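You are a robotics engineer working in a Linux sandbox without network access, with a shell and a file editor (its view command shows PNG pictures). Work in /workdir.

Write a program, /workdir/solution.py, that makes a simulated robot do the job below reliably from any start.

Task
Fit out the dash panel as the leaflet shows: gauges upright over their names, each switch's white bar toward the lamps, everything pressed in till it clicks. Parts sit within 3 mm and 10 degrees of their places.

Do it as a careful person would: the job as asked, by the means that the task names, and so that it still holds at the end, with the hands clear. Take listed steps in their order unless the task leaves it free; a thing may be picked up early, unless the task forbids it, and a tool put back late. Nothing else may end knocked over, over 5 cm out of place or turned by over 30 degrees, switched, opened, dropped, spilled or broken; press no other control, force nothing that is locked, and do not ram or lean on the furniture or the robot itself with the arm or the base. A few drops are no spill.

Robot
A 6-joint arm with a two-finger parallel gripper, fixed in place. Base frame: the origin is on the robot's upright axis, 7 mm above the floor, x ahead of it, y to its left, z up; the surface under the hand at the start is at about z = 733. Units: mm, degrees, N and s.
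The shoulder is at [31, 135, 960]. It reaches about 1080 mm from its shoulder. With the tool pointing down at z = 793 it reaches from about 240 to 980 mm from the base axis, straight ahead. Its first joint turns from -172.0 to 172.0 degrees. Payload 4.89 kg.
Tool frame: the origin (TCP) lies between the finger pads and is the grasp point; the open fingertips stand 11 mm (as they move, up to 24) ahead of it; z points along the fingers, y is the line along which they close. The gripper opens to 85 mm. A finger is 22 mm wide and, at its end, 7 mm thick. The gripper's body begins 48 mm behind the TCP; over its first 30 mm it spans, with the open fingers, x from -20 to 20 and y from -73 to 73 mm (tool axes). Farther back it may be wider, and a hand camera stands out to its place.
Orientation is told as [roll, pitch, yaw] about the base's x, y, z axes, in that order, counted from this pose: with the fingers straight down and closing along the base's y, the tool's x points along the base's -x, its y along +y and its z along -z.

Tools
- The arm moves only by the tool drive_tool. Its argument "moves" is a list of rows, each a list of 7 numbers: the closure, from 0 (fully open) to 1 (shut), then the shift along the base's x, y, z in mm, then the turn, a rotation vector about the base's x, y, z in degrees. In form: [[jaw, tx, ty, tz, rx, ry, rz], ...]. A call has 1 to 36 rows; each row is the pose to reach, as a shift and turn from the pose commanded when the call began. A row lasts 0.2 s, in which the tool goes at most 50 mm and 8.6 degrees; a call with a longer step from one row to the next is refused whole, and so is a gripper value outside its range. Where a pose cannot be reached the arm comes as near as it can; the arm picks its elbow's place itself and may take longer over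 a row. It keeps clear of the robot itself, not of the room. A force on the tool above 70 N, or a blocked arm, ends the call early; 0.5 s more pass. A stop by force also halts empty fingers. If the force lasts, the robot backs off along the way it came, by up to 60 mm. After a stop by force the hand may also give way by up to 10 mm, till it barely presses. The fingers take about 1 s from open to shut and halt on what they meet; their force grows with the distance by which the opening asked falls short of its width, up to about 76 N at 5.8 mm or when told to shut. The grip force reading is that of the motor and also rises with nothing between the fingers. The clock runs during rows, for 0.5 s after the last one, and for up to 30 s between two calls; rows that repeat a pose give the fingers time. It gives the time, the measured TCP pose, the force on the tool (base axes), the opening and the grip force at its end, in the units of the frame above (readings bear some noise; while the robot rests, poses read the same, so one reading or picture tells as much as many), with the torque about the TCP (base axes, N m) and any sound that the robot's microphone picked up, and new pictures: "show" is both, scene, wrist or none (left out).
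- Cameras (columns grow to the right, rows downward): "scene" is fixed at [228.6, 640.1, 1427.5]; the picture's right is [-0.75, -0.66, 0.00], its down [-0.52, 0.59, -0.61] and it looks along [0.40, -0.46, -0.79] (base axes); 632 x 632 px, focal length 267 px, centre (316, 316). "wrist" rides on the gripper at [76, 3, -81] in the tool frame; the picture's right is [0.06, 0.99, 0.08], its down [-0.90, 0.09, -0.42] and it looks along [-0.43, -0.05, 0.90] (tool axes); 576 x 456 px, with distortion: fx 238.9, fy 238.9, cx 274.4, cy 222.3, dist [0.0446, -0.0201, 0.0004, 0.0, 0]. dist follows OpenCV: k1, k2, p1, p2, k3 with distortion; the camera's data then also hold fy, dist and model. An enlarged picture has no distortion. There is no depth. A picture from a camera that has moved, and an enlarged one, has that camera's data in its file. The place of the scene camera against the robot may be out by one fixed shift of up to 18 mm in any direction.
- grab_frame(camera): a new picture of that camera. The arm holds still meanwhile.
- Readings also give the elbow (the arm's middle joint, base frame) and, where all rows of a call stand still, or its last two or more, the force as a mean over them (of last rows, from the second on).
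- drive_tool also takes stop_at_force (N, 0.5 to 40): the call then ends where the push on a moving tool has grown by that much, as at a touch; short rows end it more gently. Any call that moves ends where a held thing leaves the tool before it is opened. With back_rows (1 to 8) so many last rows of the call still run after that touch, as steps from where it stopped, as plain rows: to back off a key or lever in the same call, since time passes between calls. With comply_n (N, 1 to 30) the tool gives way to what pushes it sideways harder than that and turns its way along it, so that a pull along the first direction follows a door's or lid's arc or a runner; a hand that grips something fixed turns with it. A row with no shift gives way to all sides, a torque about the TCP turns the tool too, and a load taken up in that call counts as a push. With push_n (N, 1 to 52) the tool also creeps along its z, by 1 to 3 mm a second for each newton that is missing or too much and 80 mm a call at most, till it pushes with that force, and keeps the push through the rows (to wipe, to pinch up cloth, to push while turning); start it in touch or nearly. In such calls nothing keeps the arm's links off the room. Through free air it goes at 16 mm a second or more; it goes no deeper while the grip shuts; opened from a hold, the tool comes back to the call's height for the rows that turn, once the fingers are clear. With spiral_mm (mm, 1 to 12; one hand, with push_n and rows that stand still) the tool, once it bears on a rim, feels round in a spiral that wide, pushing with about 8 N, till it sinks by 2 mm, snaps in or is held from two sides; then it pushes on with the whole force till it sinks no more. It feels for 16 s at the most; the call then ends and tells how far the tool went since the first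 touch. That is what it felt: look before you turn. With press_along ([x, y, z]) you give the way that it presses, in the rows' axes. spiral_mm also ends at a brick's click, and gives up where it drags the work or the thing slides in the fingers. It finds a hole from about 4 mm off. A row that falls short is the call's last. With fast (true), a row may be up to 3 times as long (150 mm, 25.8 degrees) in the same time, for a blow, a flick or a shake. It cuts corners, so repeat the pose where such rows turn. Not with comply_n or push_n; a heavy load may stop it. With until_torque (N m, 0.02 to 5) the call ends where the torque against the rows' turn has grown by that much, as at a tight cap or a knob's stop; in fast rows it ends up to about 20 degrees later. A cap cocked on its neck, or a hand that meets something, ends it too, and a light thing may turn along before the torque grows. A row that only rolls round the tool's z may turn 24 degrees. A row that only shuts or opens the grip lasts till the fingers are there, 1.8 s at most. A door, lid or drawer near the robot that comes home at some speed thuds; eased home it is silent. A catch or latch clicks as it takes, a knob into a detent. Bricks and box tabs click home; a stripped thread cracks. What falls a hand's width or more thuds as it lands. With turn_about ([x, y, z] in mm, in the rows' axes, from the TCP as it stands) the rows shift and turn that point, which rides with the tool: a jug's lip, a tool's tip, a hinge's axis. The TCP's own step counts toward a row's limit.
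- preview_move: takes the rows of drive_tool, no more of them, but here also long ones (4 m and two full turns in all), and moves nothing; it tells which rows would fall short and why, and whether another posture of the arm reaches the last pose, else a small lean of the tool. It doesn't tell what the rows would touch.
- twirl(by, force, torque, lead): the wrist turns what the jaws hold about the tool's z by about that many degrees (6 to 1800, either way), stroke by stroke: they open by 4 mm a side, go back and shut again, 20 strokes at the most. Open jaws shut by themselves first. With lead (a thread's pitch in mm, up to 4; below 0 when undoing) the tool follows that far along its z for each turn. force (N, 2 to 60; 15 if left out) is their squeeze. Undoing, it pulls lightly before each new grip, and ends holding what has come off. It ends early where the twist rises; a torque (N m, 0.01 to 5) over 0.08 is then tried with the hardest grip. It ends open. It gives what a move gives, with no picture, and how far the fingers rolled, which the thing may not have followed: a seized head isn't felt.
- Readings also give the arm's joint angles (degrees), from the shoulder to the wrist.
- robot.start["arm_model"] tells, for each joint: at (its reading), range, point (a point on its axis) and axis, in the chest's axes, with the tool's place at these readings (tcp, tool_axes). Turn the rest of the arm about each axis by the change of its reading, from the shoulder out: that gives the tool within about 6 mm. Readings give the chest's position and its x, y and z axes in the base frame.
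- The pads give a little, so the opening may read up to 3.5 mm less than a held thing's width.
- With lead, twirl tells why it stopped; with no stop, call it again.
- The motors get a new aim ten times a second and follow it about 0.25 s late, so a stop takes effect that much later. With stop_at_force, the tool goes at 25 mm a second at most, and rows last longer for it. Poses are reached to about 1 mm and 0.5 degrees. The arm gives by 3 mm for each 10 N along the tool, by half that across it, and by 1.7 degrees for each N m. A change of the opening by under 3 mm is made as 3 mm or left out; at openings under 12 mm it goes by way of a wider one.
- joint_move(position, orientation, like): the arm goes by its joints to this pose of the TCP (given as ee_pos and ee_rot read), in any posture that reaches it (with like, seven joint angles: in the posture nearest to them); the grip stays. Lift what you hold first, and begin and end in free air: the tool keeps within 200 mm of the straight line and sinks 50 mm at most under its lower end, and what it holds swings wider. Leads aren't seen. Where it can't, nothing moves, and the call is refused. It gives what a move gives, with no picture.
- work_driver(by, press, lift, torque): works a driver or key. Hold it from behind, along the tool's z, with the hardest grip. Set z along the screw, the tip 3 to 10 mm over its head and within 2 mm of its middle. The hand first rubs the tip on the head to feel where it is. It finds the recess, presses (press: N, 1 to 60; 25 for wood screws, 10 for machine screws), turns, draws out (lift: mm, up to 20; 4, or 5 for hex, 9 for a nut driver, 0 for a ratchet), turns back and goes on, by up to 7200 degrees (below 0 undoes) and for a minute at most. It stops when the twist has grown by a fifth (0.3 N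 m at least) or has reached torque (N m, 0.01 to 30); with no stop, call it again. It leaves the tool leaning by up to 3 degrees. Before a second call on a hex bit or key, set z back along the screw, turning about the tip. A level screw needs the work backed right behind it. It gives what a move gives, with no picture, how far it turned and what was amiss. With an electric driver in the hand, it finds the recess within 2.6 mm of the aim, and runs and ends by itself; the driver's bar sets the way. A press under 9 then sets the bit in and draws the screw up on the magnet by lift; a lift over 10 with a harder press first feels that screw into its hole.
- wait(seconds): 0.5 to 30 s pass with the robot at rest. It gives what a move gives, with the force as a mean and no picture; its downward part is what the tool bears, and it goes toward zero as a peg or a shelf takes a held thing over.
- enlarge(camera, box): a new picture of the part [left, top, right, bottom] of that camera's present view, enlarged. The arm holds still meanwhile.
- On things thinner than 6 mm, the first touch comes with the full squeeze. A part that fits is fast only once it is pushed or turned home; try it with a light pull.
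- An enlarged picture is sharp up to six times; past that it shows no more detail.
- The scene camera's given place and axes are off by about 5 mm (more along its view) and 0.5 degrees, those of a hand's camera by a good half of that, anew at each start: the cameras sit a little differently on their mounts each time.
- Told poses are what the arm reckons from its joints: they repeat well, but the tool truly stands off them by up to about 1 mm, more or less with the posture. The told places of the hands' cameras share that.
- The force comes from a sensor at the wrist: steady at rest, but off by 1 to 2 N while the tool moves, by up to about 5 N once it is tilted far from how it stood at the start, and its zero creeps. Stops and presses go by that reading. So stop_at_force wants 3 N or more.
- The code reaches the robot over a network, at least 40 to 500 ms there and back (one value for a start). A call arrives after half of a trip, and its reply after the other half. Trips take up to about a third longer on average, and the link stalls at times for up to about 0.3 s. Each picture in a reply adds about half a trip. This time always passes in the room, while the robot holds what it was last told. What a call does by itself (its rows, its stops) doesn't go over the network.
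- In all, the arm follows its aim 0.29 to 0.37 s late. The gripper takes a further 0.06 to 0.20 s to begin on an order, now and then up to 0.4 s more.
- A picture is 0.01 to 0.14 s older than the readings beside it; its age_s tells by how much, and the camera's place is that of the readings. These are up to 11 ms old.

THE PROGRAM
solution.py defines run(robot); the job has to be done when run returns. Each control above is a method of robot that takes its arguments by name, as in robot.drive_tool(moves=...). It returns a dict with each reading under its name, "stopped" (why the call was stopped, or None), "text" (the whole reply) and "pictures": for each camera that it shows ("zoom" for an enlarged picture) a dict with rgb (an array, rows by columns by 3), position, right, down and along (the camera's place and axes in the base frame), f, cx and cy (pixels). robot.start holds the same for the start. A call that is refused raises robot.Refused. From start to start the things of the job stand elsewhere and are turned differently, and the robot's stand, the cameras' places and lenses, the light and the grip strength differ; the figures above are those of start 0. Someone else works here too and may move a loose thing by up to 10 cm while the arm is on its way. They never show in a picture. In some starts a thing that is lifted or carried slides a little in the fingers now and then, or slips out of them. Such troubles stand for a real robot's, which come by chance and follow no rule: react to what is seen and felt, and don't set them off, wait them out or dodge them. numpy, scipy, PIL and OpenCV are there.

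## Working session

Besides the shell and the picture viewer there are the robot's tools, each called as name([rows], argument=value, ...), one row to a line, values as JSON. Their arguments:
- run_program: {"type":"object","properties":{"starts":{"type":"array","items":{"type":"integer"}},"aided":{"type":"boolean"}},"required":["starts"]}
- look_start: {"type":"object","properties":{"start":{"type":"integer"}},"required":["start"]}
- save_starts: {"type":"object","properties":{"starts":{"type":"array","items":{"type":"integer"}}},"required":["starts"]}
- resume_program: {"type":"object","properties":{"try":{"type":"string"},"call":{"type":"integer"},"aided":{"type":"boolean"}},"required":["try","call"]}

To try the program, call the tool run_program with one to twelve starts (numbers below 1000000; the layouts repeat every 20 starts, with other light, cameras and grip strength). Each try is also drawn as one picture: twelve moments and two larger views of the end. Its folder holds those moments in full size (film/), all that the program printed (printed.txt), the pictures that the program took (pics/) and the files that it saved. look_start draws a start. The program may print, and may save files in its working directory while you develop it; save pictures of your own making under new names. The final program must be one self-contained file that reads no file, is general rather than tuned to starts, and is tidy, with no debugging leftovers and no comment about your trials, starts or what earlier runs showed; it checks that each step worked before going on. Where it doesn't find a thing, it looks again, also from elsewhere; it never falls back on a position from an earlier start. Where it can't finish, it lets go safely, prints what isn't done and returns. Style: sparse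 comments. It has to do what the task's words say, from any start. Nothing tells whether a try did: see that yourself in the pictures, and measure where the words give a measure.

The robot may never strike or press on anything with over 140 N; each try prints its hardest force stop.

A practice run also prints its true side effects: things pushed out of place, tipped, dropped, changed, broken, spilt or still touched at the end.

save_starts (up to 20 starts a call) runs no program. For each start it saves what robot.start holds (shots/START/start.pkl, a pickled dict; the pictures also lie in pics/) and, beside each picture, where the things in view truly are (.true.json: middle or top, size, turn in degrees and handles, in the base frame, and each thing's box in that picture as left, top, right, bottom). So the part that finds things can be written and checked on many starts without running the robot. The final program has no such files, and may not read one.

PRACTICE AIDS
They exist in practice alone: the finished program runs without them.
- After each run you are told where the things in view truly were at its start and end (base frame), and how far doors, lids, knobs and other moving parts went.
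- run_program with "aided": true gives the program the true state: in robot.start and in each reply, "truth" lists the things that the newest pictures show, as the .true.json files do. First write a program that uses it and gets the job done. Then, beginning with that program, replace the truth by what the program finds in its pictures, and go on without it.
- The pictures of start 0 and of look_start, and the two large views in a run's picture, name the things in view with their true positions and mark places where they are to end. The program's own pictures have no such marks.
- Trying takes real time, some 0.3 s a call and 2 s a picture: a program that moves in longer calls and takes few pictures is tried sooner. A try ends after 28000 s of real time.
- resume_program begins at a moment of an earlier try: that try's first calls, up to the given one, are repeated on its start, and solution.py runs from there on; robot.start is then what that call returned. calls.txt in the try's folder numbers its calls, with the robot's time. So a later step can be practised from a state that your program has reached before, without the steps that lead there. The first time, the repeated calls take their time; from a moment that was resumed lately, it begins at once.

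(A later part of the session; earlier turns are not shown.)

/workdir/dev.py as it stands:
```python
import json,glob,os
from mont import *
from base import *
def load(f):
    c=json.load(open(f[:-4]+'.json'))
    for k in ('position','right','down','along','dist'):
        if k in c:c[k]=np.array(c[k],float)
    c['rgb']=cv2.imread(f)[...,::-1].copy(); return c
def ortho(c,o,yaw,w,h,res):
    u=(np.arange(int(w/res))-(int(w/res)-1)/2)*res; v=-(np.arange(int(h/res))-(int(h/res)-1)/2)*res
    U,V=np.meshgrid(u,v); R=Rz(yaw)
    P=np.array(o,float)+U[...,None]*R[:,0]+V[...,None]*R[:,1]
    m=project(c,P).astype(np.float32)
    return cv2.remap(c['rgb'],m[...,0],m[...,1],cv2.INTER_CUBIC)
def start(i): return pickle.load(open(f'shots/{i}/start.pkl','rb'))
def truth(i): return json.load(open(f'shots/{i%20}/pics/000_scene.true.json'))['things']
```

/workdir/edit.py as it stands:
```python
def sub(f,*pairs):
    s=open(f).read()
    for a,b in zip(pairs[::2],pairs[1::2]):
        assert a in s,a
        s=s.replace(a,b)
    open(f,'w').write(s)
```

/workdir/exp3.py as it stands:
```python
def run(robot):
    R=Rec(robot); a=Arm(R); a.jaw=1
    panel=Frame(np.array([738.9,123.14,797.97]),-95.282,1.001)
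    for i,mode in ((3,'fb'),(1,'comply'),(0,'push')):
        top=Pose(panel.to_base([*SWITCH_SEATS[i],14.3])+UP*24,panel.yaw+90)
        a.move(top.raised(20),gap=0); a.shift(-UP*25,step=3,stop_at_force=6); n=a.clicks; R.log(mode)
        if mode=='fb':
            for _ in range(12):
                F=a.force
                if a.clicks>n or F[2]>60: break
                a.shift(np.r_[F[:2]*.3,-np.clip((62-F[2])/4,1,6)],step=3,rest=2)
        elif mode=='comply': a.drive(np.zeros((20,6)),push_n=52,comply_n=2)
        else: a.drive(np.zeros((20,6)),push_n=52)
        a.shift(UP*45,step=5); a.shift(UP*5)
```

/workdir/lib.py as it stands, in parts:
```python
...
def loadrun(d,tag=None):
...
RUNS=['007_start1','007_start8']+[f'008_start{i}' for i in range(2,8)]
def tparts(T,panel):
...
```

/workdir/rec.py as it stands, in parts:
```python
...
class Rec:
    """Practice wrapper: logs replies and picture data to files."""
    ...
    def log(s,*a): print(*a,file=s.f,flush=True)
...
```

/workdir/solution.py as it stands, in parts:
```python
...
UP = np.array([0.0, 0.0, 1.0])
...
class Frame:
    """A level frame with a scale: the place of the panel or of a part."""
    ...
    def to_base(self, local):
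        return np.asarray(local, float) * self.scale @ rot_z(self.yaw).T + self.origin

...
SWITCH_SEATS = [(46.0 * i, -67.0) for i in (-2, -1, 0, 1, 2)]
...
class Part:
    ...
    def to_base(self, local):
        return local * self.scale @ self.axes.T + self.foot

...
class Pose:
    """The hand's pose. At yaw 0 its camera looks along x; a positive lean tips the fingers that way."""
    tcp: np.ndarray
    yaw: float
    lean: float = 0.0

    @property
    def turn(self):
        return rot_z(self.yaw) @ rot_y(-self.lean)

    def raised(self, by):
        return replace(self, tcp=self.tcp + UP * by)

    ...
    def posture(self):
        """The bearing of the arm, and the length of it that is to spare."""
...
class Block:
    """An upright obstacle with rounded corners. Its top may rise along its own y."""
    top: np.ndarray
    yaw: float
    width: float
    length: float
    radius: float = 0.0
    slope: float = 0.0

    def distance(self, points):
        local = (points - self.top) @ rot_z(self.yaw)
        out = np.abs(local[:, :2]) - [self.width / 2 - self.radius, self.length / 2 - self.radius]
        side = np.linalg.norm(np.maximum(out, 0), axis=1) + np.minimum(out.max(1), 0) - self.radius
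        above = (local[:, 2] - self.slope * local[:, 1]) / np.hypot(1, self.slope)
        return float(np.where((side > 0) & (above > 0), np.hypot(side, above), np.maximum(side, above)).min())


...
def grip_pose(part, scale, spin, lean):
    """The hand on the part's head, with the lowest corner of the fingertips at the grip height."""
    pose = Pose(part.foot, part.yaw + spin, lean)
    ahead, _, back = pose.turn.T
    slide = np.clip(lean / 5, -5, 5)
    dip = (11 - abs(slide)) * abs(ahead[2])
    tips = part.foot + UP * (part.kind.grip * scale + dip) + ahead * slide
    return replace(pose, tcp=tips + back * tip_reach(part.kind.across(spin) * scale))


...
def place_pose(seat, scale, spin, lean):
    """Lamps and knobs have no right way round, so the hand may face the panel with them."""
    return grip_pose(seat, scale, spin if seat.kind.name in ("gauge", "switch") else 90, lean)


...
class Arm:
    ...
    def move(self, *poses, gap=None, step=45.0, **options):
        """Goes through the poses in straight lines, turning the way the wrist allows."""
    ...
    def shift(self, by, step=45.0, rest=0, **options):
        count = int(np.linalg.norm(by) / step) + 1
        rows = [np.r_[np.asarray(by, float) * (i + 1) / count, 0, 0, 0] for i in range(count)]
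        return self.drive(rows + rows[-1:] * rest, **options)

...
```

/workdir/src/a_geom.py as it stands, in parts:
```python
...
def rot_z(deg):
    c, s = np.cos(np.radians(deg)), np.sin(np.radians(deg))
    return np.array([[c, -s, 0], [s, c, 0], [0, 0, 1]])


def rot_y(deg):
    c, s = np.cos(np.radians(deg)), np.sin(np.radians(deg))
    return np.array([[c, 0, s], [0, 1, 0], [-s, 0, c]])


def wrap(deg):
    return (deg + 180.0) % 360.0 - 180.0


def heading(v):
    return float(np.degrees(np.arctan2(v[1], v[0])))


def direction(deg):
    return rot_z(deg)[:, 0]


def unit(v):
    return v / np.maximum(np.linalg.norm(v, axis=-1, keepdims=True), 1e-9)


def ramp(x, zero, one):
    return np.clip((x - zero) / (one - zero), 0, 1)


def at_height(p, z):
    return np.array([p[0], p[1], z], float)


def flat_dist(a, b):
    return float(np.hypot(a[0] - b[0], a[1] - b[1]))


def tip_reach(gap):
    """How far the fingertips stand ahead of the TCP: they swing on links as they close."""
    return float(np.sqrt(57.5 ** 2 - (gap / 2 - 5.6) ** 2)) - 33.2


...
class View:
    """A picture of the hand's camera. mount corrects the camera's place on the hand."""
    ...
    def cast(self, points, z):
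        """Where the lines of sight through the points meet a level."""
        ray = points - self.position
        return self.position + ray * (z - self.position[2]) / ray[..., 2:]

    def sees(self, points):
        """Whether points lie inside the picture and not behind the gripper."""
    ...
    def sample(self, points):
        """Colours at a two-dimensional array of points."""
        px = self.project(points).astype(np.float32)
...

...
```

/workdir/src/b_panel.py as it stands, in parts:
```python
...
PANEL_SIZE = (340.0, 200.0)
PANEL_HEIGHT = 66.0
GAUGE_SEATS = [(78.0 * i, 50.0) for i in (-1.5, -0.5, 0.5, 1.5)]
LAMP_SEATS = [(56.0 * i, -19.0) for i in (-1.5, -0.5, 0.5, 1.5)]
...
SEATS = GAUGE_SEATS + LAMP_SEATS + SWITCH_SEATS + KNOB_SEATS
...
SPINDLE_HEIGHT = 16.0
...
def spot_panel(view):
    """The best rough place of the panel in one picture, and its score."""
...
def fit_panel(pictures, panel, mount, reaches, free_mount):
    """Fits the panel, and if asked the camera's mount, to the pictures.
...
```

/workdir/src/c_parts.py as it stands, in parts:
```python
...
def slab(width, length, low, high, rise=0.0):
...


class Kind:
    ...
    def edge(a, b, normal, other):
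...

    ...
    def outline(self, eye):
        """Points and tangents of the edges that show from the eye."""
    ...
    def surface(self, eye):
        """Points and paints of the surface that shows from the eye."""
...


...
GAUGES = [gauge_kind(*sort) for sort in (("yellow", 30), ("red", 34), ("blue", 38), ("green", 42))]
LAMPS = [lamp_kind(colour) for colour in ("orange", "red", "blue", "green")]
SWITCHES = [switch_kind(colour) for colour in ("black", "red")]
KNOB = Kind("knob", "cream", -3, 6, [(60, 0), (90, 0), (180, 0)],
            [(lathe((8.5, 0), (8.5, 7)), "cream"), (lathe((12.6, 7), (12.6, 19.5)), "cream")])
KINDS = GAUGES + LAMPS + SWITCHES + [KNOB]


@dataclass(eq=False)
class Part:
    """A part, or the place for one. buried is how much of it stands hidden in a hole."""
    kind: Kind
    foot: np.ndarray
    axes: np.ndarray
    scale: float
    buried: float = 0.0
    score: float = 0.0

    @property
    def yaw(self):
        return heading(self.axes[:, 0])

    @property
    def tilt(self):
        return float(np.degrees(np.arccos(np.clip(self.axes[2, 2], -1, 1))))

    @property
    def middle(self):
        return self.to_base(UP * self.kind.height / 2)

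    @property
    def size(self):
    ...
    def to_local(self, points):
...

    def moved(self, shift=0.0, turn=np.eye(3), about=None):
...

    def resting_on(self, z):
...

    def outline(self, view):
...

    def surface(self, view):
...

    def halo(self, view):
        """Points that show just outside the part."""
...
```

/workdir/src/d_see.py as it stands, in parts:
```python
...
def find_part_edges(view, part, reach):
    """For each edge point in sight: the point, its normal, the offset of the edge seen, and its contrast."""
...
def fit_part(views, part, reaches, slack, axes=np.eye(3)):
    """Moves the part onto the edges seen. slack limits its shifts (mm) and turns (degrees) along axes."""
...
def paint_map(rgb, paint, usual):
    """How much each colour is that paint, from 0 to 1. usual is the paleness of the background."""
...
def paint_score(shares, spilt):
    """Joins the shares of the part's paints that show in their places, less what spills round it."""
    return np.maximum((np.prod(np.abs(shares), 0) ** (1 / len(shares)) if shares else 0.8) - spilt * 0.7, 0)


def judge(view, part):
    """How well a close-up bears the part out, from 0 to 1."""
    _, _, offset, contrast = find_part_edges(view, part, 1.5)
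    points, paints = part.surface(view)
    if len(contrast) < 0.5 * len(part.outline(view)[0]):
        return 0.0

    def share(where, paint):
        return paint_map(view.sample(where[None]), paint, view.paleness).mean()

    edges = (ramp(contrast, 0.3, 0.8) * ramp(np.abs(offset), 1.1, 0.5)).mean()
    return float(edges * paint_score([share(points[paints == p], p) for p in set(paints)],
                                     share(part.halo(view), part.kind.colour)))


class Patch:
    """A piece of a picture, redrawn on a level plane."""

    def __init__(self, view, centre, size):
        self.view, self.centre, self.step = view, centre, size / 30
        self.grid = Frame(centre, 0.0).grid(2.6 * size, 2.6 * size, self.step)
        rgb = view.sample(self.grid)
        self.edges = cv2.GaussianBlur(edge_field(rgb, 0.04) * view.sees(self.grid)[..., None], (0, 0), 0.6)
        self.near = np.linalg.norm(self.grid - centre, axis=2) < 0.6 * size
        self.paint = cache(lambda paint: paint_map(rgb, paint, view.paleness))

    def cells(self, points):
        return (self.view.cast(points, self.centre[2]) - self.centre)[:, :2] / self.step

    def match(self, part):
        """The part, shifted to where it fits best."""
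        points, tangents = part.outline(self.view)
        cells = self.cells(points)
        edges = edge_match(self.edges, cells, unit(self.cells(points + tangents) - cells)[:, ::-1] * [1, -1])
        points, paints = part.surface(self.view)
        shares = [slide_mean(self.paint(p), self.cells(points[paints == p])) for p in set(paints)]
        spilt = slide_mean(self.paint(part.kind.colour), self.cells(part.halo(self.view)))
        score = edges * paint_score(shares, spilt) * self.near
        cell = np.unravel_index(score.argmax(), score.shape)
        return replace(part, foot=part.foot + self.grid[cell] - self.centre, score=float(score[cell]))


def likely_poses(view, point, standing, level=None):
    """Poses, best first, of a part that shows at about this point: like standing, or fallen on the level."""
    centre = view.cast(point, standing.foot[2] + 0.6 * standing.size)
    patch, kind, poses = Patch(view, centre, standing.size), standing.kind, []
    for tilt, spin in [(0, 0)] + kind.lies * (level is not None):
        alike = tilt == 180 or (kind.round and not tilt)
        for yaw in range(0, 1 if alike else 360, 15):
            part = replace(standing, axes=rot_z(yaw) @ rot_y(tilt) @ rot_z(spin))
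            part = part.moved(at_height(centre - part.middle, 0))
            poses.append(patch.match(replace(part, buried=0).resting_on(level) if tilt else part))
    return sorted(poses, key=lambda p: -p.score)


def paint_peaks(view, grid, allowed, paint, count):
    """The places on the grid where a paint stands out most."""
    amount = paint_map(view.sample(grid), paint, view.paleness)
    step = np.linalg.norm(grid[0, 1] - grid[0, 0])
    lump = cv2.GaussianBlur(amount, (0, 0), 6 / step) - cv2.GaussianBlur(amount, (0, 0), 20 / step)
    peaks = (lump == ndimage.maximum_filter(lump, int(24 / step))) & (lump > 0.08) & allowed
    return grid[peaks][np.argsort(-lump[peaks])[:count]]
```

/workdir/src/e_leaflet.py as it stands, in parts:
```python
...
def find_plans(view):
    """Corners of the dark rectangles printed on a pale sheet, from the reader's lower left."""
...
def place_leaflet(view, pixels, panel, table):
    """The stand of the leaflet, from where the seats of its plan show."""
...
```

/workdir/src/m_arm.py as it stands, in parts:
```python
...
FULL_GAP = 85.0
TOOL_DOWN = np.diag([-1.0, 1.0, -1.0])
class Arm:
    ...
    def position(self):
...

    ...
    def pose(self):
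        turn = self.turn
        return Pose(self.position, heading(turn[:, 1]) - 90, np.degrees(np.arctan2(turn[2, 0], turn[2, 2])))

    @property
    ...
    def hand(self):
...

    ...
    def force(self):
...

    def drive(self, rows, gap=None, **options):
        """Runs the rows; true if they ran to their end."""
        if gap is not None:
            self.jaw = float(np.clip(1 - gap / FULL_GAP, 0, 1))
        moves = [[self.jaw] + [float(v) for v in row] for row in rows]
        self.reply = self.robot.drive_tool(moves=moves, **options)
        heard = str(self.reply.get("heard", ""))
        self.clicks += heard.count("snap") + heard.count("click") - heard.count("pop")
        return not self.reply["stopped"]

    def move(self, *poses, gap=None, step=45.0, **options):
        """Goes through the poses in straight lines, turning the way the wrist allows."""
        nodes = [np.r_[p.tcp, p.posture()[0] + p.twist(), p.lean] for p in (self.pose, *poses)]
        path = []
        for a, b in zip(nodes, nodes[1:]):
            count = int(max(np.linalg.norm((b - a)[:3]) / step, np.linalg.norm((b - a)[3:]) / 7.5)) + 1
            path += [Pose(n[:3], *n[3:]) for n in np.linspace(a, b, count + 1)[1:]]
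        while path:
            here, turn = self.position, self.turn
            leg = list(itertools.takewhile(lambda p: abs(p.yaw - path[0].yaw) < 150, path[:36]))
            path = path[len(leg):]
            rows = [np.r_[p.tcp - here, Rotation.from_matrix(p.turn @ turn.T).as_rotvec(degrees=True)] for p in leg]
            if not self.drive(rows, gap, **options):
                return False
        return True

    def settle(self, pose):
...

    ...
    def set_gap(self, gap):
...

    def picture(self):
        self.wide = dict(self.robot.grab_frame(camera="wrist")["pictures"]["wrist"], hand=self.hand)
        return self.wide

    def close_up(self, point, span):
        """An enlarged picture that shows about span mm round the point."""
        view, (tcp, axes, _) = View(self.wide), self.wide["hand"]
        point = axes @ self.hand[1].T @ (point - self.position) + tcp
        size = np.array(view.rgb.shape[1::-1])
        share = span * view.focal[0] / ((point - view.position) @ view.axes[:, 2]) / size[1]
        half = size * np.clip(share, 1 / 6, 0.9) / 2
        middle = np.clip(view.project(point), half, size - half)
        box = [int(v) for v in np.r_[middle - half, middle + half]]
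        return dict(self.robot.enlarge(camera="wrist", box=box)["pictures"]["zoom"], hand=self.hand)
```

resume_program(try="008_start6", call=297, aided=true)

```text
start 6: the program crashed; ended at 532 s after 0 calls; force stops 0; side effects: none; picture: runs/009_start6/film.png
truly, at the start (base frame, mm): fuel gauge middle [898.0, 478.0, 752.0], turned -82.0 degrees; oil gauge middle [854.0, 347.0, 758.0], turned -131.0 degrees; water gauge middle [772.0, 475.0, 756.0], turned -118.0 degrees; volts gauge middle [744.0, 374.0, 754.0], turned -138.0 degrees; green warning lamp middle [775.0, -234.0, 758.0], turned -152.0 degrees; red warning lamp middle [766.0, -283.0, 758.0], turned -89.0 degrees; blue warning lamp middle [783.0, -185.0, 758.0], turned 146.0 degrees; orange warning lamp middle [792.0, -135.0, 758.0], turned 34.0 degrees; black rocker switch middle [676.0, -177.0, 749.0], turned -84.0 degrees; black rocker switch middle [706.0, -239.0, 749.0], turned -120.0 degrees; red rocker switch middle [587.0, -312.0, 749.0], turned -106.0 degrees; black rocker switch middle [624.0, -131.0, 749.0], turned -85.0 degrees; black rocker switch middle [565.0, -71.0, 749.0], turned -81.0 degrees; cream knob middle [617.0, 433.0, 743.0], turned -90.0 degrees; cream knob middle [697.0, 410.0, 743.0], turned -97.0 degrees
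truly, at the end (base frame, mm): fuel gauge middle [800.0, 235.0, 789.0], turned -95.0 degrees; oil gauge middle [792.0, 158.0, 783.0], turned -95.0 degrees; water gauge middle [785.0, 80.0, 785.0], turned -97.0 degrees; volts gauge middle [778.0, 2.0, 787.0], turned -96.0 degrees; green warning lamp middle [728.0, 209.0, 797.0], turned -105.0 degrees; red warning lamp middle [723.0, 153.0, 797.0], turned -65.0 degrees; blue warning lamp middle [717.0, 97.0, 797.0], turned 152.0 degrees; orange warning lamp middle [712.0, 41.0, 797.0], turned 47.0 degrees; black rocker switch middle [676.0, -177.0, 749.0], turned -84.0 degrees; black rocker switch middle [668.0, 83.0, 797.0], turned -95.0 degrees; red rocker switch middle [672.0, 129.0, 796.0], turned -95.0 degrees; black rocker switch middle [677.0, 175.0, 797.0], turned -96.0 degrees; black rocker switch middle [681.0, 221.0, 797.0], turned -95.0 degrees; cream knob middle [617.0, 433.0, 743.0], turned -90.0 degrees; cream knob middle [697.0, 410.0, 743.0], turned -97.0 degrees; lamp block middle [779.0, -209.0, 742.0], turned -100.0 degrees
Traceback (most recent call last):
  File "solution.py", line 901, in run
    R=Rec(robot); a=Arm(R); a.jaw=1
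                    ~~~^^^
  File "solution.py", line 791, in __init__
    self.wide = dict(robot.start["pictures"]["wrist"], hand=self.hand)
                     ~~~~~~~~~~~~~~~~~~~~~~~^^^^^^^^^
KeyError: 'wrist'
```

```bash
cd /workdir && sed -i 's/self.wide = dict(robot.start\["pictures"\]\["wrist"\], hand=self.hand)/self.wide = None/' src/m_arm.py && cat src/[a-z]_*.py rec.py exp3.py > solution.py
```

```text
(no output)
```

resume_program(try="008_start6", call=297, aided=true)

```text
start 6: the program ran to its end; ended at 577 s after 22 calls; force stops 1, the hardest at 70 N; side effects: none; picture: runs/010_start6/film.png
truly, at the start (base frame, mm): fuel gauge middle [898.0, 478.0, 752.0], turned -82.0 degrees; oil gauge middle [854.0, 347.0, 758.0], turned -131.0 degrees; water gauge middle [772.0, 475.0, 756.0], turned -118.0 degrees; volts gauge middle [744.0, 374.0, 754.0], turned -138.0 degrees; green warning lamp middle [775.0, -234.0, 758.0], turned -152.0 degrees; red warning lamp middle [766.0, -283.0, 758.0], turned -89.0 degrees; blue warning lamp middle [783.0, -185.0, 758.0], turned 146.0 degrees; orange warning lamp middle [792.0, -135.0, 758.0], turned 34.0 degrees; black rocker switch middle [676.0, -177.0, 749.0], turned -84.0 degrees; black rocker switch middle [706.0, -239.0, 749.0], turned -120.0 degrees; red rocker switch middle [587.0, -312.0, 749.0], turned -106.0 degrees; black rocker switch middle [624.0, -131.0, 749.0], turned -85.0 degrees; black rocker switch middle [565.0, -71.0, 749.0], turned -81.0 degrees; cream knob middle [617.0, 433.0, 743.0], turned -90.0 degrees; cream knob middle [697.0, 410.0, 743.0], turned -97.0 degrees
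truly, at the end (base frame, mm): fuel gauge middle [800.0, 235.0, 789.0], turned -95.0 degrees; oil gauge middle [792.0, 158.0, 783.0], turned -95.0 degrees; water gauge middle [785.0, 80.0, 785.0], turned -97.0 degrees; volts gauge middle [778.0, 2.0, 787.0], turned -96.0 degrees; green warning lamp middle [728.0, 209.0, 797.0], turned -105.0 degrees; red warning lamp middle [723.0, 153.0, 797.0], turned -65.0 degrees; blue warning lamp middle [717.0, 97.0, 797.0], turned 152.0 degrees; orange warning lamp middle [712.0, 41.0, 797.0], turned 47.0 degrees; black rocker switch middle [676.0, -177.0, 749.0], turned -84.0 degrees; black rocker switch middle [668.0, 84.0, 796.0], turned -95.0 degrees; red rocker switch middle [672.0, 129.0, 796.0], turned -95.0 degrees; black rocker switch middle [676.0, 175.0, 796.0], turned -95.0 degrees; black rocker switch middle [681.0, 221.0, 797.0], turned -95.0 degrees; cream knob middle [617.0, 433.0, 743.0], turned -90.0 degrees; cream knob middle [697.0, 410.0, 743.0], turned -97.0 degrees; leaflet middle [1013.0, 10.0, 869.0], turned -106.0 degrees
```

```bash
cd /workdir && cat $(ls -d runs/*_start6 | tail -1)/log.txt | sed -E 's/<_run_code//; s/ +/ /g' | cut -c1-170
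```

```text
 # 1 532.8 move [668.3, 83.2, 856.2] [0.3, 0.0, -5.0] F [0.2, 0.0, 0.7] g 0.0 32.0
 # 2 535.4 shift [669.1, 83.0, 837.5] [0.3, -0.2, -5.0] F [-0.5, 0.0, 2.2] g 0.0 31.4 !!stopped in row 9: the force on the tool changed by as much as was asked; the comma
fb
 # 3 537.2 shift [669.3, 83.1, 837.0] [0.2, -0.5, -5.1] F [-2.59, -1.39, 13.5] g 0.0 29.0
 # 4 539.0 shift [668.9, 82.9, 836.6] [0.3, -0.9, -5.1] F [-4.51, -0.76, 24.23] g 0.0 29.8
 # 5 540.9 shift [668.6, 82.8, 836.3] [0.4, -1.7, -5.0] F [-2.16, 0.97, 36.55] g 0.0 29.6
 # 6 542.7 shift [668.5, 82.8, 836.1] [0.4, -2.0, -5.0] F [-6.37, 1.3, 50.03] g 0.0 29.8
 # 7 544.3 shift [668.2, 82.6, 836.0] [0.4, -2.6, -5.0] F [-2.54, 0.71, 55.17] g 0.0 30.5
 # 8 545.8 shift [668.2, 82.6, 835.9] [0.4, -2.7, -5.0] F [-2.86, 0.84, 57.57] g 0.0 29.8
 # 9 547.2 shift [668.1, 82.6, 835.8] [0.3, -2.9, -5.1] F [-0.4, -0.58, 58.84] g 0.0 30.1
 # 10 548.7 shift [668.1, 82.7, 835.7] [0.3, -3.0, -5.1] F [-1.13, -0.63, 61.08] g 0.0 30.0
 # 11 551.5 shift [661.8, 83.5, 851.3] [0.4, -0.1, -5.0] F [0.0, 0.4, 0.0] g 0.0 32.2 !!heard: snap
 # 12 552.6 shift [662.1, 83.7, 856.4] [0.4, -0.1, -5.0] F [-0.2, 0.6, -0.6] g 0.0 32.8
 # 13 554.0 move [676.0, 175.5, 856.0] [-0.4, 0.2, -5.0] F [0.3, -0.1, 0.1] g 0.0 32.5
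 # 14 556.6 shift [676.8, 175.5, 837.5] [-0.3, 0.1, -5.0] F [0.0, 0.3, 1.4] g 0.0 29.9 !!stopped in row 9: the force on the tool changed by as much as was asked; the comm
comply
 # 15 560.2 _run_code<_run_module_as_main [675.1, 175.4, 835.2] [-0.3, -5.0, -5.5] F [-5.55, 0.6, 41.22] g 0.0 32.6 !!heard: snap !!stopped in row 15: the force on the to
 # 16 563.0 shift [675.9, 175.5, 879.7] [-0.4, -5.0, -5.5] F [-0.5, 0.5, -0.3] g 0.0 32.1
 # 17 564.0 shift [676.0, 175.5, 884.3] [-0.4, -4.9, -5.5] F [-0.3, 0.7, -0.1] g 0.0 32.7
 # 18 565.4 move [680.7, 221.7, 856.1] [0.1, -0.1, -5.4] F [0.2, 0.0, 0.0] g 0.0 32.2
 # 19 568.0 shift [681.2, 221.6, 837.5] [0.1, -0.1, -5.4] F [-0.7, 0.1, 1.7] g 0.0 29.8 !!stopped in row 9: the force on the tool changed by as much as was asked; the com
push
 # 20 572.9 _run_code<_run_module_as_main [681.1, 221.5, 836.2] [0.3, -1.7, -5.5] F [-10.65, -0.32, 45.81] g 0.0 30.1
 # 21 575.7 shift [679.9, 221.6, 857.0] [0.1, -0.1, -5.4] F [0.4, 0.2, -0.1] g 0.0 32.2
 # 22 576.7 shift [679.8, 221.8, 862.1] [0.1, -0.1, -5.4] F [0.1, 0.4, -0.3] g 0.0 32.3
```

```bash
cd /workdir && cat > exp3.py <<'EOF'
def run(robot):
    R=Rec(robot); a=Arm(R); a.jaw=1
    panel=Frame(np.array([738.9,123.14,797.97]),-95.282,1.001)
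    for i,gain,off,turn in ((3,0,-11,0),(1,.2,-11,0),(0,.1,-7,90)):
        top=Pose(panel.to_base([SWITCH_SEATS[i][0],SWITCH_SEATS[i][1]+off,11.7])+UP*24,panel.yaw+90+turn)
        a.move(top.raised(20),gap=0); a.shift(-UP*25,step=3,stop_at_force=6); n=a.clicks; R.log(gain,off,turn,top)
        tot=np.zeros(3)
        for _ in range(22):
            F=a.force
            if a.clicks>n or F[2]>58: break
            d=np.r_[F[:2]*gain,-(6 if F[2]<25 else 1.5)]; tot+=d; a.shift(d,step=3,rest=2)
        a.shift(UP*25-tot,step=5)
EOF
cat src/[a-z]_*.py rec.py exp3.py > solution.py
```

```text
(no output)
```

resume_program(try="008_start6", call=297, aided=true)

```text
start 6: the program ran to its end; ended at 586 s after 30 calls; force stops 0; side effects: none; picture: runs/011_start6/film.png
truly, at the start (base frame, mm): fuel gauge middle [898.0, 478.0, 752.0], turned -82.0 degrees; oil gauge middle [854.0, 347.0, 758.0], turned -131.0 degrees; water gauge middle [772.0, 475.0, 756.0], turned -118.0 degrees; volts gauge middle [744.0, 374.0, 754.0], turned -138.0 degrees; green warning lamp middle [775.0, -234.0, 758.0], turned -152.0 degrees; red warning lamp middle [766.0, -283.0, 758.0], turned -89.0 degrees; blue warning lamp middle [783.0, -185.0, 758.0], turned 146.0 degrees; orange warning lamp middle [792.0, -135.0, 758.0], turned 34.0 degrees; black rocker switch middle [676.0, -177.0, 749.0], turned -84.0 degrees; black rocker switch middle [706.0, -239.0, 749.0], turned -120.0 degrees; red rocker switch middle [587.0, -312.0, 749.0], turned -106.0 degrees; black rocker switch middle [624.0, -131.0, 749.0], turned -85.0 degrees; black rocker switch middle [565.0, -71.0, 749.0], turned -81.0 degrees; cream knob middle [617.0, 433.0, 743.0], turned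 -90.0 degrees; cream knob middle [697.0, 410.0, 743.0], turned -97.0 degrees
truly, at the end (base frame, mm): fuel gauge middle [800.0, 235.0, 789.0], turned -95.0 degrees; oil gauge middle [792.0, 158.0, 783.0], turned -95.0 degrees; water gauge middle [785.0, 80.0, 785.0], turned -97.0 degrees; volts gauge middle [778.0, 2.0, 787.0], turned -96.0 degrees; green warning lamp middle [728.0, 209.0, 797.0], turned -105.0 degrees; red warning lamp middle [723.0, 153.0, 797.0], turned -65.0 degrees; blue warning lamp middle [717.0, 97.0, 797.0], turned 152.0 degrees; orange warning lamp middle [712.0, 41.0, 797.0], turned 47.0 degrees; black rocker switch middle [676.0, -177.0, 749.0], turned -84.0 degrees; black rocker switch middle [668.0, 84.0, 796.0], turned -95.0 degrees; red rocker switch middle [672.0, 129.0, 796.0], turned -95.0 degrees; black rocker switch middle [676.0, 175.0, 796.0], turned -95.0 degrees; black rocker switch middle [681.0, 221.0, 796.0], turned -95.0 degrees; cream knob middle [617.0, 433.0, 743.0], turned -90.0 degrees; cream knob middle [697.0, 410.0, 743.0], turned -97.0 degrees; leaflet middle [1013.0, 10.0, 869.0], turned -106.0 degrees
```

```bash
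cd /workdir && cat $(ls -d runs/*_start6 | tail -1)/log.txt | sed -E 's/<_run_code//; s/ +/ /g' | grep -B1 -E "heard|Pose|stopped" | cut -c1-130
```

```text
 # 1 532.8 move [657.6, 84.5, 853.8] [0.3, 0.0, -5.0] F [0.3, 0.0, 0.6] g 0.0 32.0
 # 2 535.3 shift [658.1, 84.6, 835.9] [0.4, -0.1, -5.0] F [0.3, 0.2, 2.2] g 0.0 31.9 !!stopped in row 9: the force on the tool cha
0 -11 0 Pose(tcp=array([656.91, 84.48, 833.68]), yaw=-5.2819999999999965, lean=0.0)
--
 # 7 543.3 shift [658.0, 84.6, 835.1] [0.4, -1.1, -5.0] F [-7.77, 1.83, 36.39] g 0.0 30.2
 # 8 544.7 shift [657.4, 84.8, 834.3] [0.4, -1.0, -5.0] F [-9.8, 2.21, 38.13] g 0.0 30.1 !!heard: snap
--
 # 10 548.8 move [665.5, 175.8, 854.0] [-0.4, -0.1, -5.5] F [0.0, 0.1, -0.1] g 0.0 32.2
 # 11 551.2 shift [665.6, 175.6, 836.0] [0.0, 0.1, -5.4] F [-0.1, 0.3, 1.0] g 0.0 29.9 !!stopped in row 9: the force on the tool c
0.2 -11 0 Pose(tcp=array([665.39, 176.18, 833.68]), yaw=-5.2819999999999965, lean=0.0)
--
 # 18 562.1 shift [665.4, 175.5, 835.1] [0.1, -1.6, -5.5] F [-2.56, -0.57, 39.79] g 0.0 29.9
 # 19 563.5 shift [665.0, 175.6, 834.2] [0.1, -1.6, -5.4] F [-3.09, 0.15, 40.75] g 0.0 29.6 !!heard: snap
--
 # 21 569.8 move [674.3, 221.7, 854.3] [-0.2, 0.2, 84.7] F [-0.1, 0.0, 0.3] g 0.0 32.4
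 # 22 572.4 shift [674.2, 221.7, 835.7] [-0.2, 0.2, 84.7] F [0.1, 0.3, 1.2] g 0.0 32.0 !!stopped in row 9: the force on the tool c
0.1 -7 90 Pose(tcp=array([673.62, 221.66, 833.68]), yaw=84.718, lean=0.0)
--
 # 28 581.8 shift [673.8, 221.9, 834.8] [-1.2, 0.1, 84.7] F [-2.99, -0.42, 37.58] g 0.0 31.7
 # 29 583.2 shift [673.4, 221.7, 834.0] [-1.2, 0.0, 84.7] F [-3.27, 1.13, 39.18] g 0.0 31.8 !!heard: snap
```

```bash
cd /workdir && cat > src/l_room.py <<'EOF'
# ---------------------------------------------------------------- room for the hand

SHOULDER_OUT, SHOULDER_Z, WRIST_ASIDE = 60.0, 960.0, 121.0
ARM_LENGTH, WRIST_LINK, HAND_LENGTH = 817.0, 100.0, 242.0
CAMERA = np.array([-76.0, 0.0, 81.0])
OPEN_BY, RELEASE_BY = 13.0, 8.0
LEANS = (0, 8, 15, -15, 22, -22, 29, -29, 36, -36, -45, -52, -60)
UPRIGHT = 10.0


@dataclass
class Pose:
    """The hand's pose. At yaw 0 its camera looks along x; a positive lean tips the fingers that way."""
    tcp: np.ndarray
    yaw: float
    lean: float = 0.0

    @staticmethod
    def of(tcp, turn):
        return Pose(tcp, heading(turn[:, 1]) - 90, float(np.degrees(np.arctan2(turn[2, 0], turn[2, 2]))))

    @property
    def turn(self):
        return rot_z(self.yaw) @ rot_y(-self.lean)

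    def shifted(self, by):
        return replace(self, tcp=self.tcp + by)

    def raised(self, by):
        return self.shifted(UP * by)

    def wrist(self):
        """The bearing of the arm, and the places of its last two joints."""
        back = self.turn[:, 2]
        last = self.tcp + back * HAND_LENGTH
        bearing = heading(last) - np.degrees(np.arcsin(WRIST_ASIDE / max(np.hypot(*last[:2]), WRIST_ASIDE)))
        return bearing, last - WRIST_LINK * unit(np.cross(direction(bearing + 90), back)), last

    def spare_reach(self):
        bearing, joint, _ = self.wrist()
        return ARM_LENGTH - np.hypot(joint @ direction(bearing) - SHOULDER_OUT, joint[2] - SHOULDER_Z)

    def twist(self):
        return wrap(self.yaw - self.wrist()[0])

    def reachable(self, lift=110):
        return abs(self.twist()) < 165 and min(self.spare_reach(), self.raised(lift).spare_reach()) > 6

    def hull(self, gap):
        """Points on the outside of the fingers, the gripper, its camera and the wrist."""
        half, tip = gap / 2, tip_reach(gap)
        rings = [(11, half, -tip), (11, half + 7, -tip), (11, half + 14, 17 - tip), (11, half + 17, 32 - tip),
                 (14, half + 33, 45 - tip), (20, 73, 48), (20, 36, 48), (38, 40, 80), (20, 73, 90), (45, 45, 150)]
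        points = [(i * x, j * y, z) for x, y, z in rings for i in (-1, 0, 1) for j in (-1, 1)]
        points += [(x, y, z) for x, z in ((-55, 85), (-80, 72), (-100, 66), (-115, 95)) for y in (-45, -15, 15, 45)]
        bearing, joint, last = self.wrist()
        ball = 60 * np.vstack([np.eye(3), -np.eye(3)])
        return np.vstack([np.array(points) @ self.turn.T + self.tcp, last + ball, joint + ball,
                          joint - WRIST_ASIDE * direction(bearing + 90) + ball])


def path_through(poses, step):
    """Poses along straight lines, turning the way that the wrist allows."""
    nodes = [np.r_[p.tcp, p.wrist()[0] + p.twist(), p.lean] for p in poses]
    path = []
    for a, b in zip(nodes, nodes[1:]):
        count = int(max(np.linalg.norm((b - a)[:3]) / step, np.linalg.norm((b - a)[3:]) / 7.5)) + 1
        path += [Pose(n[:3], *n[3:]) for n in np.linspace(a, b, count + 1)[1:]]
    return path


@dataclass
class Block:
    """An upright obstacle with rounded corners. Its top may rise along its own y."""
    top: np.ndarray
    yaw: float
    width: float
    length: float
    radius: float = 0.0
    slope: float = 0.0

    @staticmethod
    def round(part):
        lying = UPRIGHT < part.tilt < 175
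        yaw = heading(part.axes[:, 2]) if lying else part.yaw
        corners = part.corners @ rot_z(yaw)
        low, high = corners.min(0), corners.max(0)
        width, length, _ = high - low
        radius = 0 if lying or part.kind.name == "switch" else min(width, length) / 2
        return Block(rot_z(yaw) @ at_height((low + high) / 2, high[2]), yaw, width, length, radius)

    def distances(self, points):
        local = (points - self.top) @ rot_z(self.yaw)
        out = np.abs(local[..., :2]) - [self.width / 2 - self.radius, self.length / 2 - self.radius]
        side = np.linalg.norm(np.maximum(out, 0), axis=-1) + np.minimum(out.max(-1), 0) - self.radius
        above = (local[..., 2] - self.slope * local[..., 1]) / np.hypot(1, self.slope)
        return np.where((side > 0) & (above > 0), np.hypot(side, above), np.maximum(side, above))

    def hides(self, points, eye):
        return np.min([self.distances(points + (eye - points) * share) for share in np.linspace(0, 0.5, 9)], 0) < 0


def clearance(points, blocks):
    """The least distance of the points from those blocks that reach up to them."""
    low = points[:, 2].min()
    return min([b.distances(points).min() for b in blocks if b.slope or b.top[2] > low], default=100.0)


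def width_across(part, yaw):
    return float(np.ptp(part.corners @ direction(yaw + 90)))


def grip_pose(part, yaw, lean):
    """The hand on the part's head, with the lowest corner of the fingertips at the grip height."""
    low = part.to_base(UP * part.kind.grip)
    if part.tilt > 45:
        low = at_height(part.head, max(part.head[2] - 12, part.corners[:, 2].min() + 1.5))
    ahead, _, back = Pose(low, yaw, lean).turn.T
    slide = np.clip(lean / 5, -5, 5)
    tips = low + UP * (11 - abs(slide)) * abs(ahead[2]) + ahead * slide
    return Pose(tips + back * tip_reach(width_across(part, yaw)), yaw, lean)


def pitch(held):
    """The lean of the hand at which a held part stands upright."""
    return float(np.degrees(np.arctan2(held.axes[0, 2], held.axes[2, 2])))


def in_hand(pose, part):
    """The part in the hand's axes, as the fingers square it up."""
    held = replace(part, foot=(part.foot - pose.tcp) @ pose.turn * [1, 0, 1], axes=pose.turn.T @ part.axes, buried=0)
    tip = rot_y(pitch(held))
    return replace(held, axes=tip @ rot_z(heading(tip.T @ held.axes[:, 0])))


def in_room(pose, held):
    return replace(held, foot=pose.tcp + pose.turn @ held.foot, axes=pose.turn @ held.axes)


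def seat_pose(held, seat):
    """Lamps and knobs have no right way round, so the hand may face the panel with them."""
    yaw = seat.yaw + 90 if seat.kind.round else Pose.of(seat.foot, seat.axes @ held.axes.T).yaw
    pose = Pose(seat.foot, yaw, pitch(held))
    return pose.shifted(-pose.turn @ held.foot)


def righting_lean(held, lean):
    """The lean in which to put a fallen part down, and how many more turns it will need then."""
    for turns, tilt in ((0, 0), (1, 90), (1, -90)):
        wanted = wrap(pitch(held) - tilt)
        if min(LEANS) - 3 <= wanted <= max(LEANS) + 3:
            return float(np.clip(wanted, min(LEANS), max(LEANS))), turns
    return lean, 2


def choose_grip(part, seat, blocks, shunned):
    """The grip that leaves most room and, for a fallen part, best lets it be stood up."""
    if UPRIGHT < part.tilt < 175:
        yaws = heading(part.axes[:, 2]) + np.array([0, 180])
    else:
        yaws = part.yaw + np.arange(0, 360, 90 if part.kind.name == "switch" else 10)
    best, best_merit = None, -np.inf
    for lean, yaw in itertools.product(LEANS, yaws):
        grip = grip_pose(part, yaw, lean)
        held, width = in_hand(grip, part), width_across(part, yaw)
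        stops = [(grip, width + OPEN_BY)]
        cost = abs(lean) / 8 + 8 * sum(abs(wrap(2 * (yaw - other))) < 50 for other in shunned)
        if part.tilt < UPRIGHT:
            stops.append((seat_pose(held, seat), width + RELEASE_BY))
        else:
            end, turns = righting_lean(held, lean)
            cost += 8 * turns + (end / 30) ** 2
        cost += max(abs(pose.twist()) for pose, _ in stops) / 60
        if 10 - cost > best_merit and all(pose.reachable() for pose, _ in stops):
            room = min(clearance(pose.hull(gap), blocks) for pose, gap in stops)
            merit = min(room, 6) + min(room, 15) / 4 + 2 * min(room, 0) - cost
            if room > -3 and merit > best_merit:
                best, best_merit = grip, merit
    return best


EOF
python - <<'EOF'
from edit import sub
sub('src/m_arm.py','''        turn = self.turn
        return Pose(self.position, heading(turn[:, 1]) - 90, np.degrees(np.arctan2(turn[2, 0], turn[2, 2])))
''','''        return Pose.of(self.position, self.turn)
''','''        """Goes through the poses in straight lines, turning the way the wrist allows."""
        nodes = [np.r_[p.tcp, p.posture()[0] + p.twist(), p.lean] for p in (self.pose, *poses)]
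        path = []
        for a, b in zip(nodes, nodes[1:]):
            count = int(max(np.linalg.norm((b - a)[:3]) / step, np.linalg.norm((b - a)[3:]) / 7.5)) + 1
            path += [Pose(n[:3], *n[3:]) for n in np.linspace(a, b, count + 1)[1:]]
''','''        path = path_through([self.pose, *poses], step)
''','''        self.reply = self.robot.drive_tool(moves=moves, **options)
        heard = str(self.reply.get("heard", ""))
        self.clicks += heard.count("snap") + heard.count("click") - heard.count("pop")
''','''        self.reply = self.listen(self.robot.drive_tool(moves=moves, **options))
''','''    def drive(self''','''    def listen(self, reply):
        """Counts the parts that have clicked home, less those that popped out again."""
        heard = str(reply.get("heard", ""))
        self.clicks += heard.count("snap") + heard.count("click") - heard.count("pop")
        return reply

    def drive(self''','self.robot.grab_frame(camera="wrist")','self.listen(self.robot.grab_frame(camera="wrist"))','self.robot.enlarge(camera="wrist", box=box)','self.listen(self.robot.enlarge(camera="wrist", box=box))')
sub('src/c_parts.py','''    @property
    def size(self)''','''    @property
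    def head(self):
        return self.to_base(UP * (self.kind.grip + self.kind.height) / 2)

    @property
    def size(self)''')
s=open('src/d_see.py').read()
a=s.index('def judge'); b=s.index('class Patch')
s=s[:a]+'''def edge_support(view, part):
    """The share of the part's outline on which a close-up shows an edge."""
    _, _, offset, contrast = find_part_edges(view, part, 1.5)
    if len(contrast) <= 0.4 * len(part.outline(view)[0]):
        return 0.0
    return float((ramp(contrast, 0.25, 0.7) * ramp(np.abs(offset), 1.1, 0.5)).mean())


def judge(view, part):
    """How well a close-up bears the part out, from 0 to 1."""
    def share(where, paint):
        return paint_map(view.sample(where[None]), paint, view.paleness).mean()

    points, paints = part.surface(view)
    shares = [share(points[paints == paint], paint) for paint in set(paints)]
    return edge_support(view, part) * float(paint_score(shares, share(part.halo(view), part.kind.colour)))


'''+s[b:]
a=s.index('def likely_poses'); b=s.index('def paint_peaks')
s=s[:a]+'''def match_poses(view, kind, scale, point, level, fallen):
    """Each way in which a part seen at about this point may stand, or lie, on the level."""
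    standing = Part(kind, point, np.eye(3), scale, LAMP_BURIED * (kind.name == "lamp" and not fallen))
    centre = view.cast(point, level + 0.6 * standing.size)
    patch, poses = Patch(view, centre, standing.size), []
    for tilt, spin in [(0, 0)] + kind.lies * fallen:
        alike = tilt == 180 or (kind.round and not tilt)
        for yaw in range(0, 1 if alike else 360, 15):
            part = replace(standing, axes=rot_z(yaw) @ rot_y(tilt) @ rot_z(spin))
            poses.append(patch.match(part.moved(centre - part.middle).resting_on(level)))
    return poses


def crossing(views, points):
    """Where the lines of sight through these points come nearest to each other."""
    sights = [unit(point - view.position) for view, point in zip(views, points)]
    across = [np.eye(3) - np.outer(s, s) for s in sights]
    return np.linalg.solve(sum(across), sum(a @ view.position for a, view in zip(across, views)))


def identify(views, guess, levels):
    """The pose of a part in close-ups from two sides. levels are the (height, buried) where it may stand."""
    level = guess.middle[2] - 0.6 * guess.size
    matches = zip(*[match_poses(view, guess.kind, guess.scale, guess.middle, level, True) for view in views])
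    matches = sorted(matches, key=lambda pair: -sum(p.score for p in pair))
    fits = []
    for rank, pair in enumerate([next(pair for pair in matches if not pair[0].tilt)] + matches[:8]):
        part = pair[0].moved(crossing(views, [p.head for p in pair]) - pair[0].head)
        tips, spins = 10 * (rank > 0), 10 * (not part.kind.round)
        part = fit_part(views, part, (3, 2, 1.2), [9, 9, 9, tips, tips, spins], part.axes)
        height, buried = min(levels, key=lambda level: abs(level[0] - part.corners[:, 2].min()))
        if abs(height - part.corners[:, 2].min()) < 4:
            part = replace(part.resting_on(height), buried=buried * (part.tilt < UPRIGHT))
            part = fit_part(views, part, (1.2, 0.8), [9, 9, 0, 0, 0, 10 * bool(tips or spins)])
        fits.append(replace(part, score=np.mean([judge(view, part) for view in views])))
    upright, best = fits[0], max(fits, key=lambda p: p.score)
    return upright if best.tilt < UPRIGHT or upright.score > 0.88 * best.score else best


'''+s[b:]
s=s.replace('spilt * 0.7, 0)','spilt * 0.7, 0.1)')
open('src/d_see.py','w').write(s)
sub('src/c_parts.py','KINDS = GAUGES + LAMPS + SWITCHES + [KNOB]\n','''KINDS = GAUGES + LAMPS + SWITCHES + [KNOB]
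# The block that holds the lamps.
RACK_WIDTH, RACK_HEIGHT, RACK_PITCH, LAMP_BURIED = 60.0, 20.0, 50.0, 12.0
''')
EOF
cat > src/n_bench.py <<'EOF'
# ---------------------------------------------------------------- what is where on the bench

SPOTTED, CONFIRMED = 0.24, 0.33


class Trouble(Exception):
    pass


class Bench:
    """Finds the panel, the leaflet and the parts, and moves the hand among them."""

    def __init__(self, arm):
        self.arm = arm
        self.mount = np.zeros(6)
        self.panel = self.leaflet = None
        self.seats, self.filled, self.loose, self.fixtures = [], set(), [], []
        self.ground, self.doubted = [], []

    @property
    def face(self):
        return self.panel.origin[2]

    @property
    def table(self):
        return self.face - PANEL_HEIGHT * self.panel.scale

    @property
    def rack_floor(self):
        return self.table + (RACK_HEIGHT - LAMP_BURIED) * self.panel.scale

    def over_panel(self, points):
        return (np.abs(self.panel.to_local(points)[..., :2]) < np.array(PANEL_SIZE) / 2).all(-1)

    def by_panel(self, x, y, z, turn=0, lean=0):
        return Pose(self.panel.origin + rot_z(self.panel.yaw) @ [x, y, z], self.panel.yaw + 90 + turn, lean)

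    def blocks(self, but=None):
        return self.fixtures + [Block.round(part) for part in [*self.loose, *self.filled] if part is not but]

    def wanted(self, kind):
        return sum(seat.kind is kind and seat not in self.filled for seat in self.seats)

    def known(self, kind):
        return [part for part in self.loose if part.kind is kind]

    def close_up(self, point, span):
        return View(self.arm.close_up(point, span), self.mount)

    def travel(self, goal, **options):
        """Goes up, across and down to the goal, keeping away from the leaflet."""
        ends = [p.raised(max(0, self.face + 95 - p.tcp[2])) for p in (self.arm.pose, goal)]
        for back in (0, 80, 160):
            via = [p.shifted(-back * direction(self.panel.yaw + 90)) for p in ends]
            if all(clearance(p.hull(FULL_GAP), [self.leaflet]) > 20 and p.spare_reach() > 3
                   for p in path_through(via, 40)):
                break
        return self.arm.move(ends[0], *via[:back], ends[1], goal, **options)

    def find_panel(self):
        for bearing in (0, -35, 35, -70, 70, 15, -15):
            self.arm.move(Pose(direction(bearing) * 690 + UP * 1150, bearing), gap=FULL_GAP)
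            score, self.panel = spot_panel(View(self.arm.picture()))
            if score > 0.28 and self.measure_panel() and self.touch_panel():
                size = np.array(PANEL_SIZE) * self.panel.scale
                self.fixtures = [Block(self.panel.origin, self.panel.yaw, *size),
                                 Block(at_height(self.panel.origin, self.table + 12), self.panel.yaw, *size * [1.19, 1.04])]
                return
            self.arm.move(self.arm.pose.raised(1150 - self.arm.position[2]))
        raise Trouble("the panel was not found")

    def measure_panel(self):
        pictures = []
        for stand in ((0, 40, 140, 0), (-60, 0, 120, 90), (-90, 20, 60, 0), (90, 20, 60, 0), (60, 0, 120, -90)):
            self.arm.move(self.by_panel(*stand))
            pictures.append(self.arm.picture())
            if len(pictures) == 1:
                score, rough = spot_panel(View(pictures[0]))
                if score < 0.25 or flat_dist(rough.origin, self.panel.origin) > 60:
                    return False
                self.panel = fit_panel(pictures, rough, np.zeros(6), (4, 2), False)[0]
        self.panel, self.mount, agreeing = fit_panel(pictures, self.panel, np.zeros(6), (10, 8, 6, 4, 2, 1.5), True)
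        return agreeing > 0.8

    def touch_panel(self):
        self.arm.move(self.by_panel(0, 0, 45), gap=0)
        if self.arm.shift(-UP * 35, step=1, stop_at_force=4):
            return False
        rise = self.arm.position[2] - tip_reach(0) - self.face
        self.panel.origin[2] += rise
        self.mount[2] -= rise
        self.arm.shift(UP * 50)
        return True

    def read_leaflet(self):
        for stand in ((30, 50, 170, 0, 35), (110, 50, 200, 0, 25), (-50, 50, 200, 0, 25), (190, 30, 230, 0, 20)):
            self.arm.move(self.by_panel(*stand), gap=FULL_GAP)
            view = View(self.arm.picture(), self.mount)
            for order, pixels in filter(None, (read_plan(view, corners) for corners in find_plans(view))):
                self.leaflet = place_leaflet(view, pixels, self.panel, self.table)
                self.fixtures.append(self.leaflet)
                self.seats = [Part(kind, self.panel.to_base([x, y, -kind.sunk]), rot_z(self.panel.yaw),
                                   self.panel.scale, kind.sunk) for kind, (x, y) in zip(order, SEATS)]
                return
        raise Trouble("the leaflet could not be read")

    def lookouts(self):
        places = ((310, 60), (310, -130), (-290, -130), (-290, 60), (0, -170), (0, 60), (450, -40), (-430, -40))
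        return [self.by_panel(x, y, 180) for x, y in places]

    def survey(self):
        for pose in self.lookouts()[:4]:
            self.travel(pose, gap=FULL_GAP)
            self.look_round()
        corners = self.panel.to_base(slab(*PANEL_SIZE, 0, 0))
        self.ground = np.vstack([corners] + [part.foot for part in self.loose if part.score > 0.35])[:, :2]
        lamps = [part.foot for part in self.loose if part.kind.name == "lamp"]
        if len(lamps) > 1:
            a, b = max(itertools.combinations(lamps, 2), key=lambda ends: flat_dist(*ends))
            length = flat_dist(a, b) + RACK_PITCH * (1.1 + 2 * max(len(LAMPS) - len(lamps), 0))
            top = at_height((a + b) / 2, self.table + RACK_HEIGHT * self.panel.scale)
            self.fixtures.append(Block(top, heading(b - a), length, RACK_WIDTH * self.panel.scale))

    def spot(self, view, kind, fallen):
        """Where a wide picture shows parts of this kind: standing on the table, or anyhow and anywhere."""
        height = view.position[2] - self.table
        grid = Frame(at_height(self.arm.position, self.table + 30), 0).grid(1.7 * height, 1.7 * height, 2.5)
        allowed = view.sees(grid) & (fallen | ~self.over_panel(view.cast(grid, self.face)))
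        paints = [kind.colour] + ["grey"] * (fallen and kind.name == "gauge")
        screens = [self.leaflet] + [Block.round(seat) for seat in self.filled]
        found = []
        for paint in paints:
            peaks = (p for p in paint_peaks(view, grid, allowed, paint)
                     if not any(screen.hides(p, view.position) for screen in screens))
            for point in itertools.islice(peaks, 14 if fallen else 8):
                level = self.rack_floor if kind.name == "lamp" and not fallen else self.table
                if self.over_panel(view.cast(point, self.face + 10)):
                    level = self.face
                part = max(match_poses(view, kind, self.panel.scale, point, level, fallen), key=lambda p: p.score)
                # A plain round outline matches more things than one with prints.
                found.append(replace(part, score=part.score * (0.62 if kind.round and not part.tilt else 1)))
        return found

    def look_round(self, sought=None):
        """Renews the list of loose parts from a wide picture. Gives the likely places of the kind sought."""
        view = View(self.arm.picture(), self.mount)
        seen = apart([part for kind in KINDS if self.wanted(kind)
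                      for part in self.spot(view, kind, False) if part.score > SPOTTED])
        unseen = apart(self.loose, seen)
        self.loose = seen + unseen
        for part in unseen:
            spare = len(self.known(part.kind)) > self.wanted(part.kind)
            near = flat_dist(part.foot, self.arm.position) < 170
            if view.sees(part.corners).all() and (spare or (near and part.kind is sought)):
                self.loose.remove(part)
        likely = [part for part in seen if part.kind is sought]
        if len(self.known(sought)) < self.wanted(sought):
            others = [part for part in seen if part.score > 0.4]
            likely += apart([part for part in self.spot(view, sought, True) if part.score > 0.14], others + likely)[:3]
        return likely

    def viewpoints(self, point):
        """Poses, well apart from each other, from which the camera has a free view of the point."""
        yaw, poses = heading(point), []
        for (back, lean), side in itertools.product(((70, 0), (130, 20), (10, 0), (200, 25)), (50, -50, 130, -130)):
            eye = at_height(point + rot_z(yaw) @ [-back, side, 0], max(point[2] + 190, self.face + 180))
            pose = Pose(eye, yaw, lean)
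            pose = pose.shifted(-pose.turn @ CAMERA)
            if (pose.reachable(0) and clearance(pose.hull(FULL_GAP), self.fixtures) > 20
                    and not any(block.hides(point, eye) for block in self.fixtures if block.distances(point) > 0)
                    and all(flat_dist(pose.tcp, other.tcp) > 70 for other in poses)):
                poses.append(pose)
        return poses

    def inspect(self, guess):
        """The part as close-ups from two sides show it, or None if they do not bear the guess out."""
        doubts = sum(p.kind is guess.kind and flat_dist(p.middle, guess.middle) < 15 for p in self.doubted)
        poses, views = self.viewpoints(guess.head), []
        if len(poses) < 2 or doubts > 2:
            return None
        for pose in (poses * 3)[doubts:doubts + 2]:
            if np.linalg.norm(pose.tcp - self.arm.position) > 15:
                self.travel(pose, gap=FULL_GAP)
            views.append(self.close_up(guess.middle, 1.8 * guess.size + 30))
        levels = [(self.table, 0), (self.table + RACK_HEIGHT * guess.scale, 0), (self.face, 0)]
        if self.over_panel(guess.middle):
            levels = [(self.face, 0), (self.face - guess.kind.sunk * guess.scale + 0.6, guess.kind.sunk)]
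        elif guess.kind.name == "lamp":
            levels.append((self.rack_floor, LAMP_BURIED))
        part = identify(views, guess, levels)
        self.loose = [other for other in self.loose if other is not guess]
        if part.score < CONFIRMED or any(np.linalg.norm(part.head - seat.head) < 8 for seat in self.filled):
            self.doubted.append(guess)
            return None
        self.loose = [part] + apart(self.loose, [part])
        return part

    def find(self, kind):
        """Loose parts of this kind: first where they were last seen, then all over the bench."""
        leads = sorted(self.known(kind), key=lambda p: (p.score > 0, -clearance(p.corners, self.blocks(p))))
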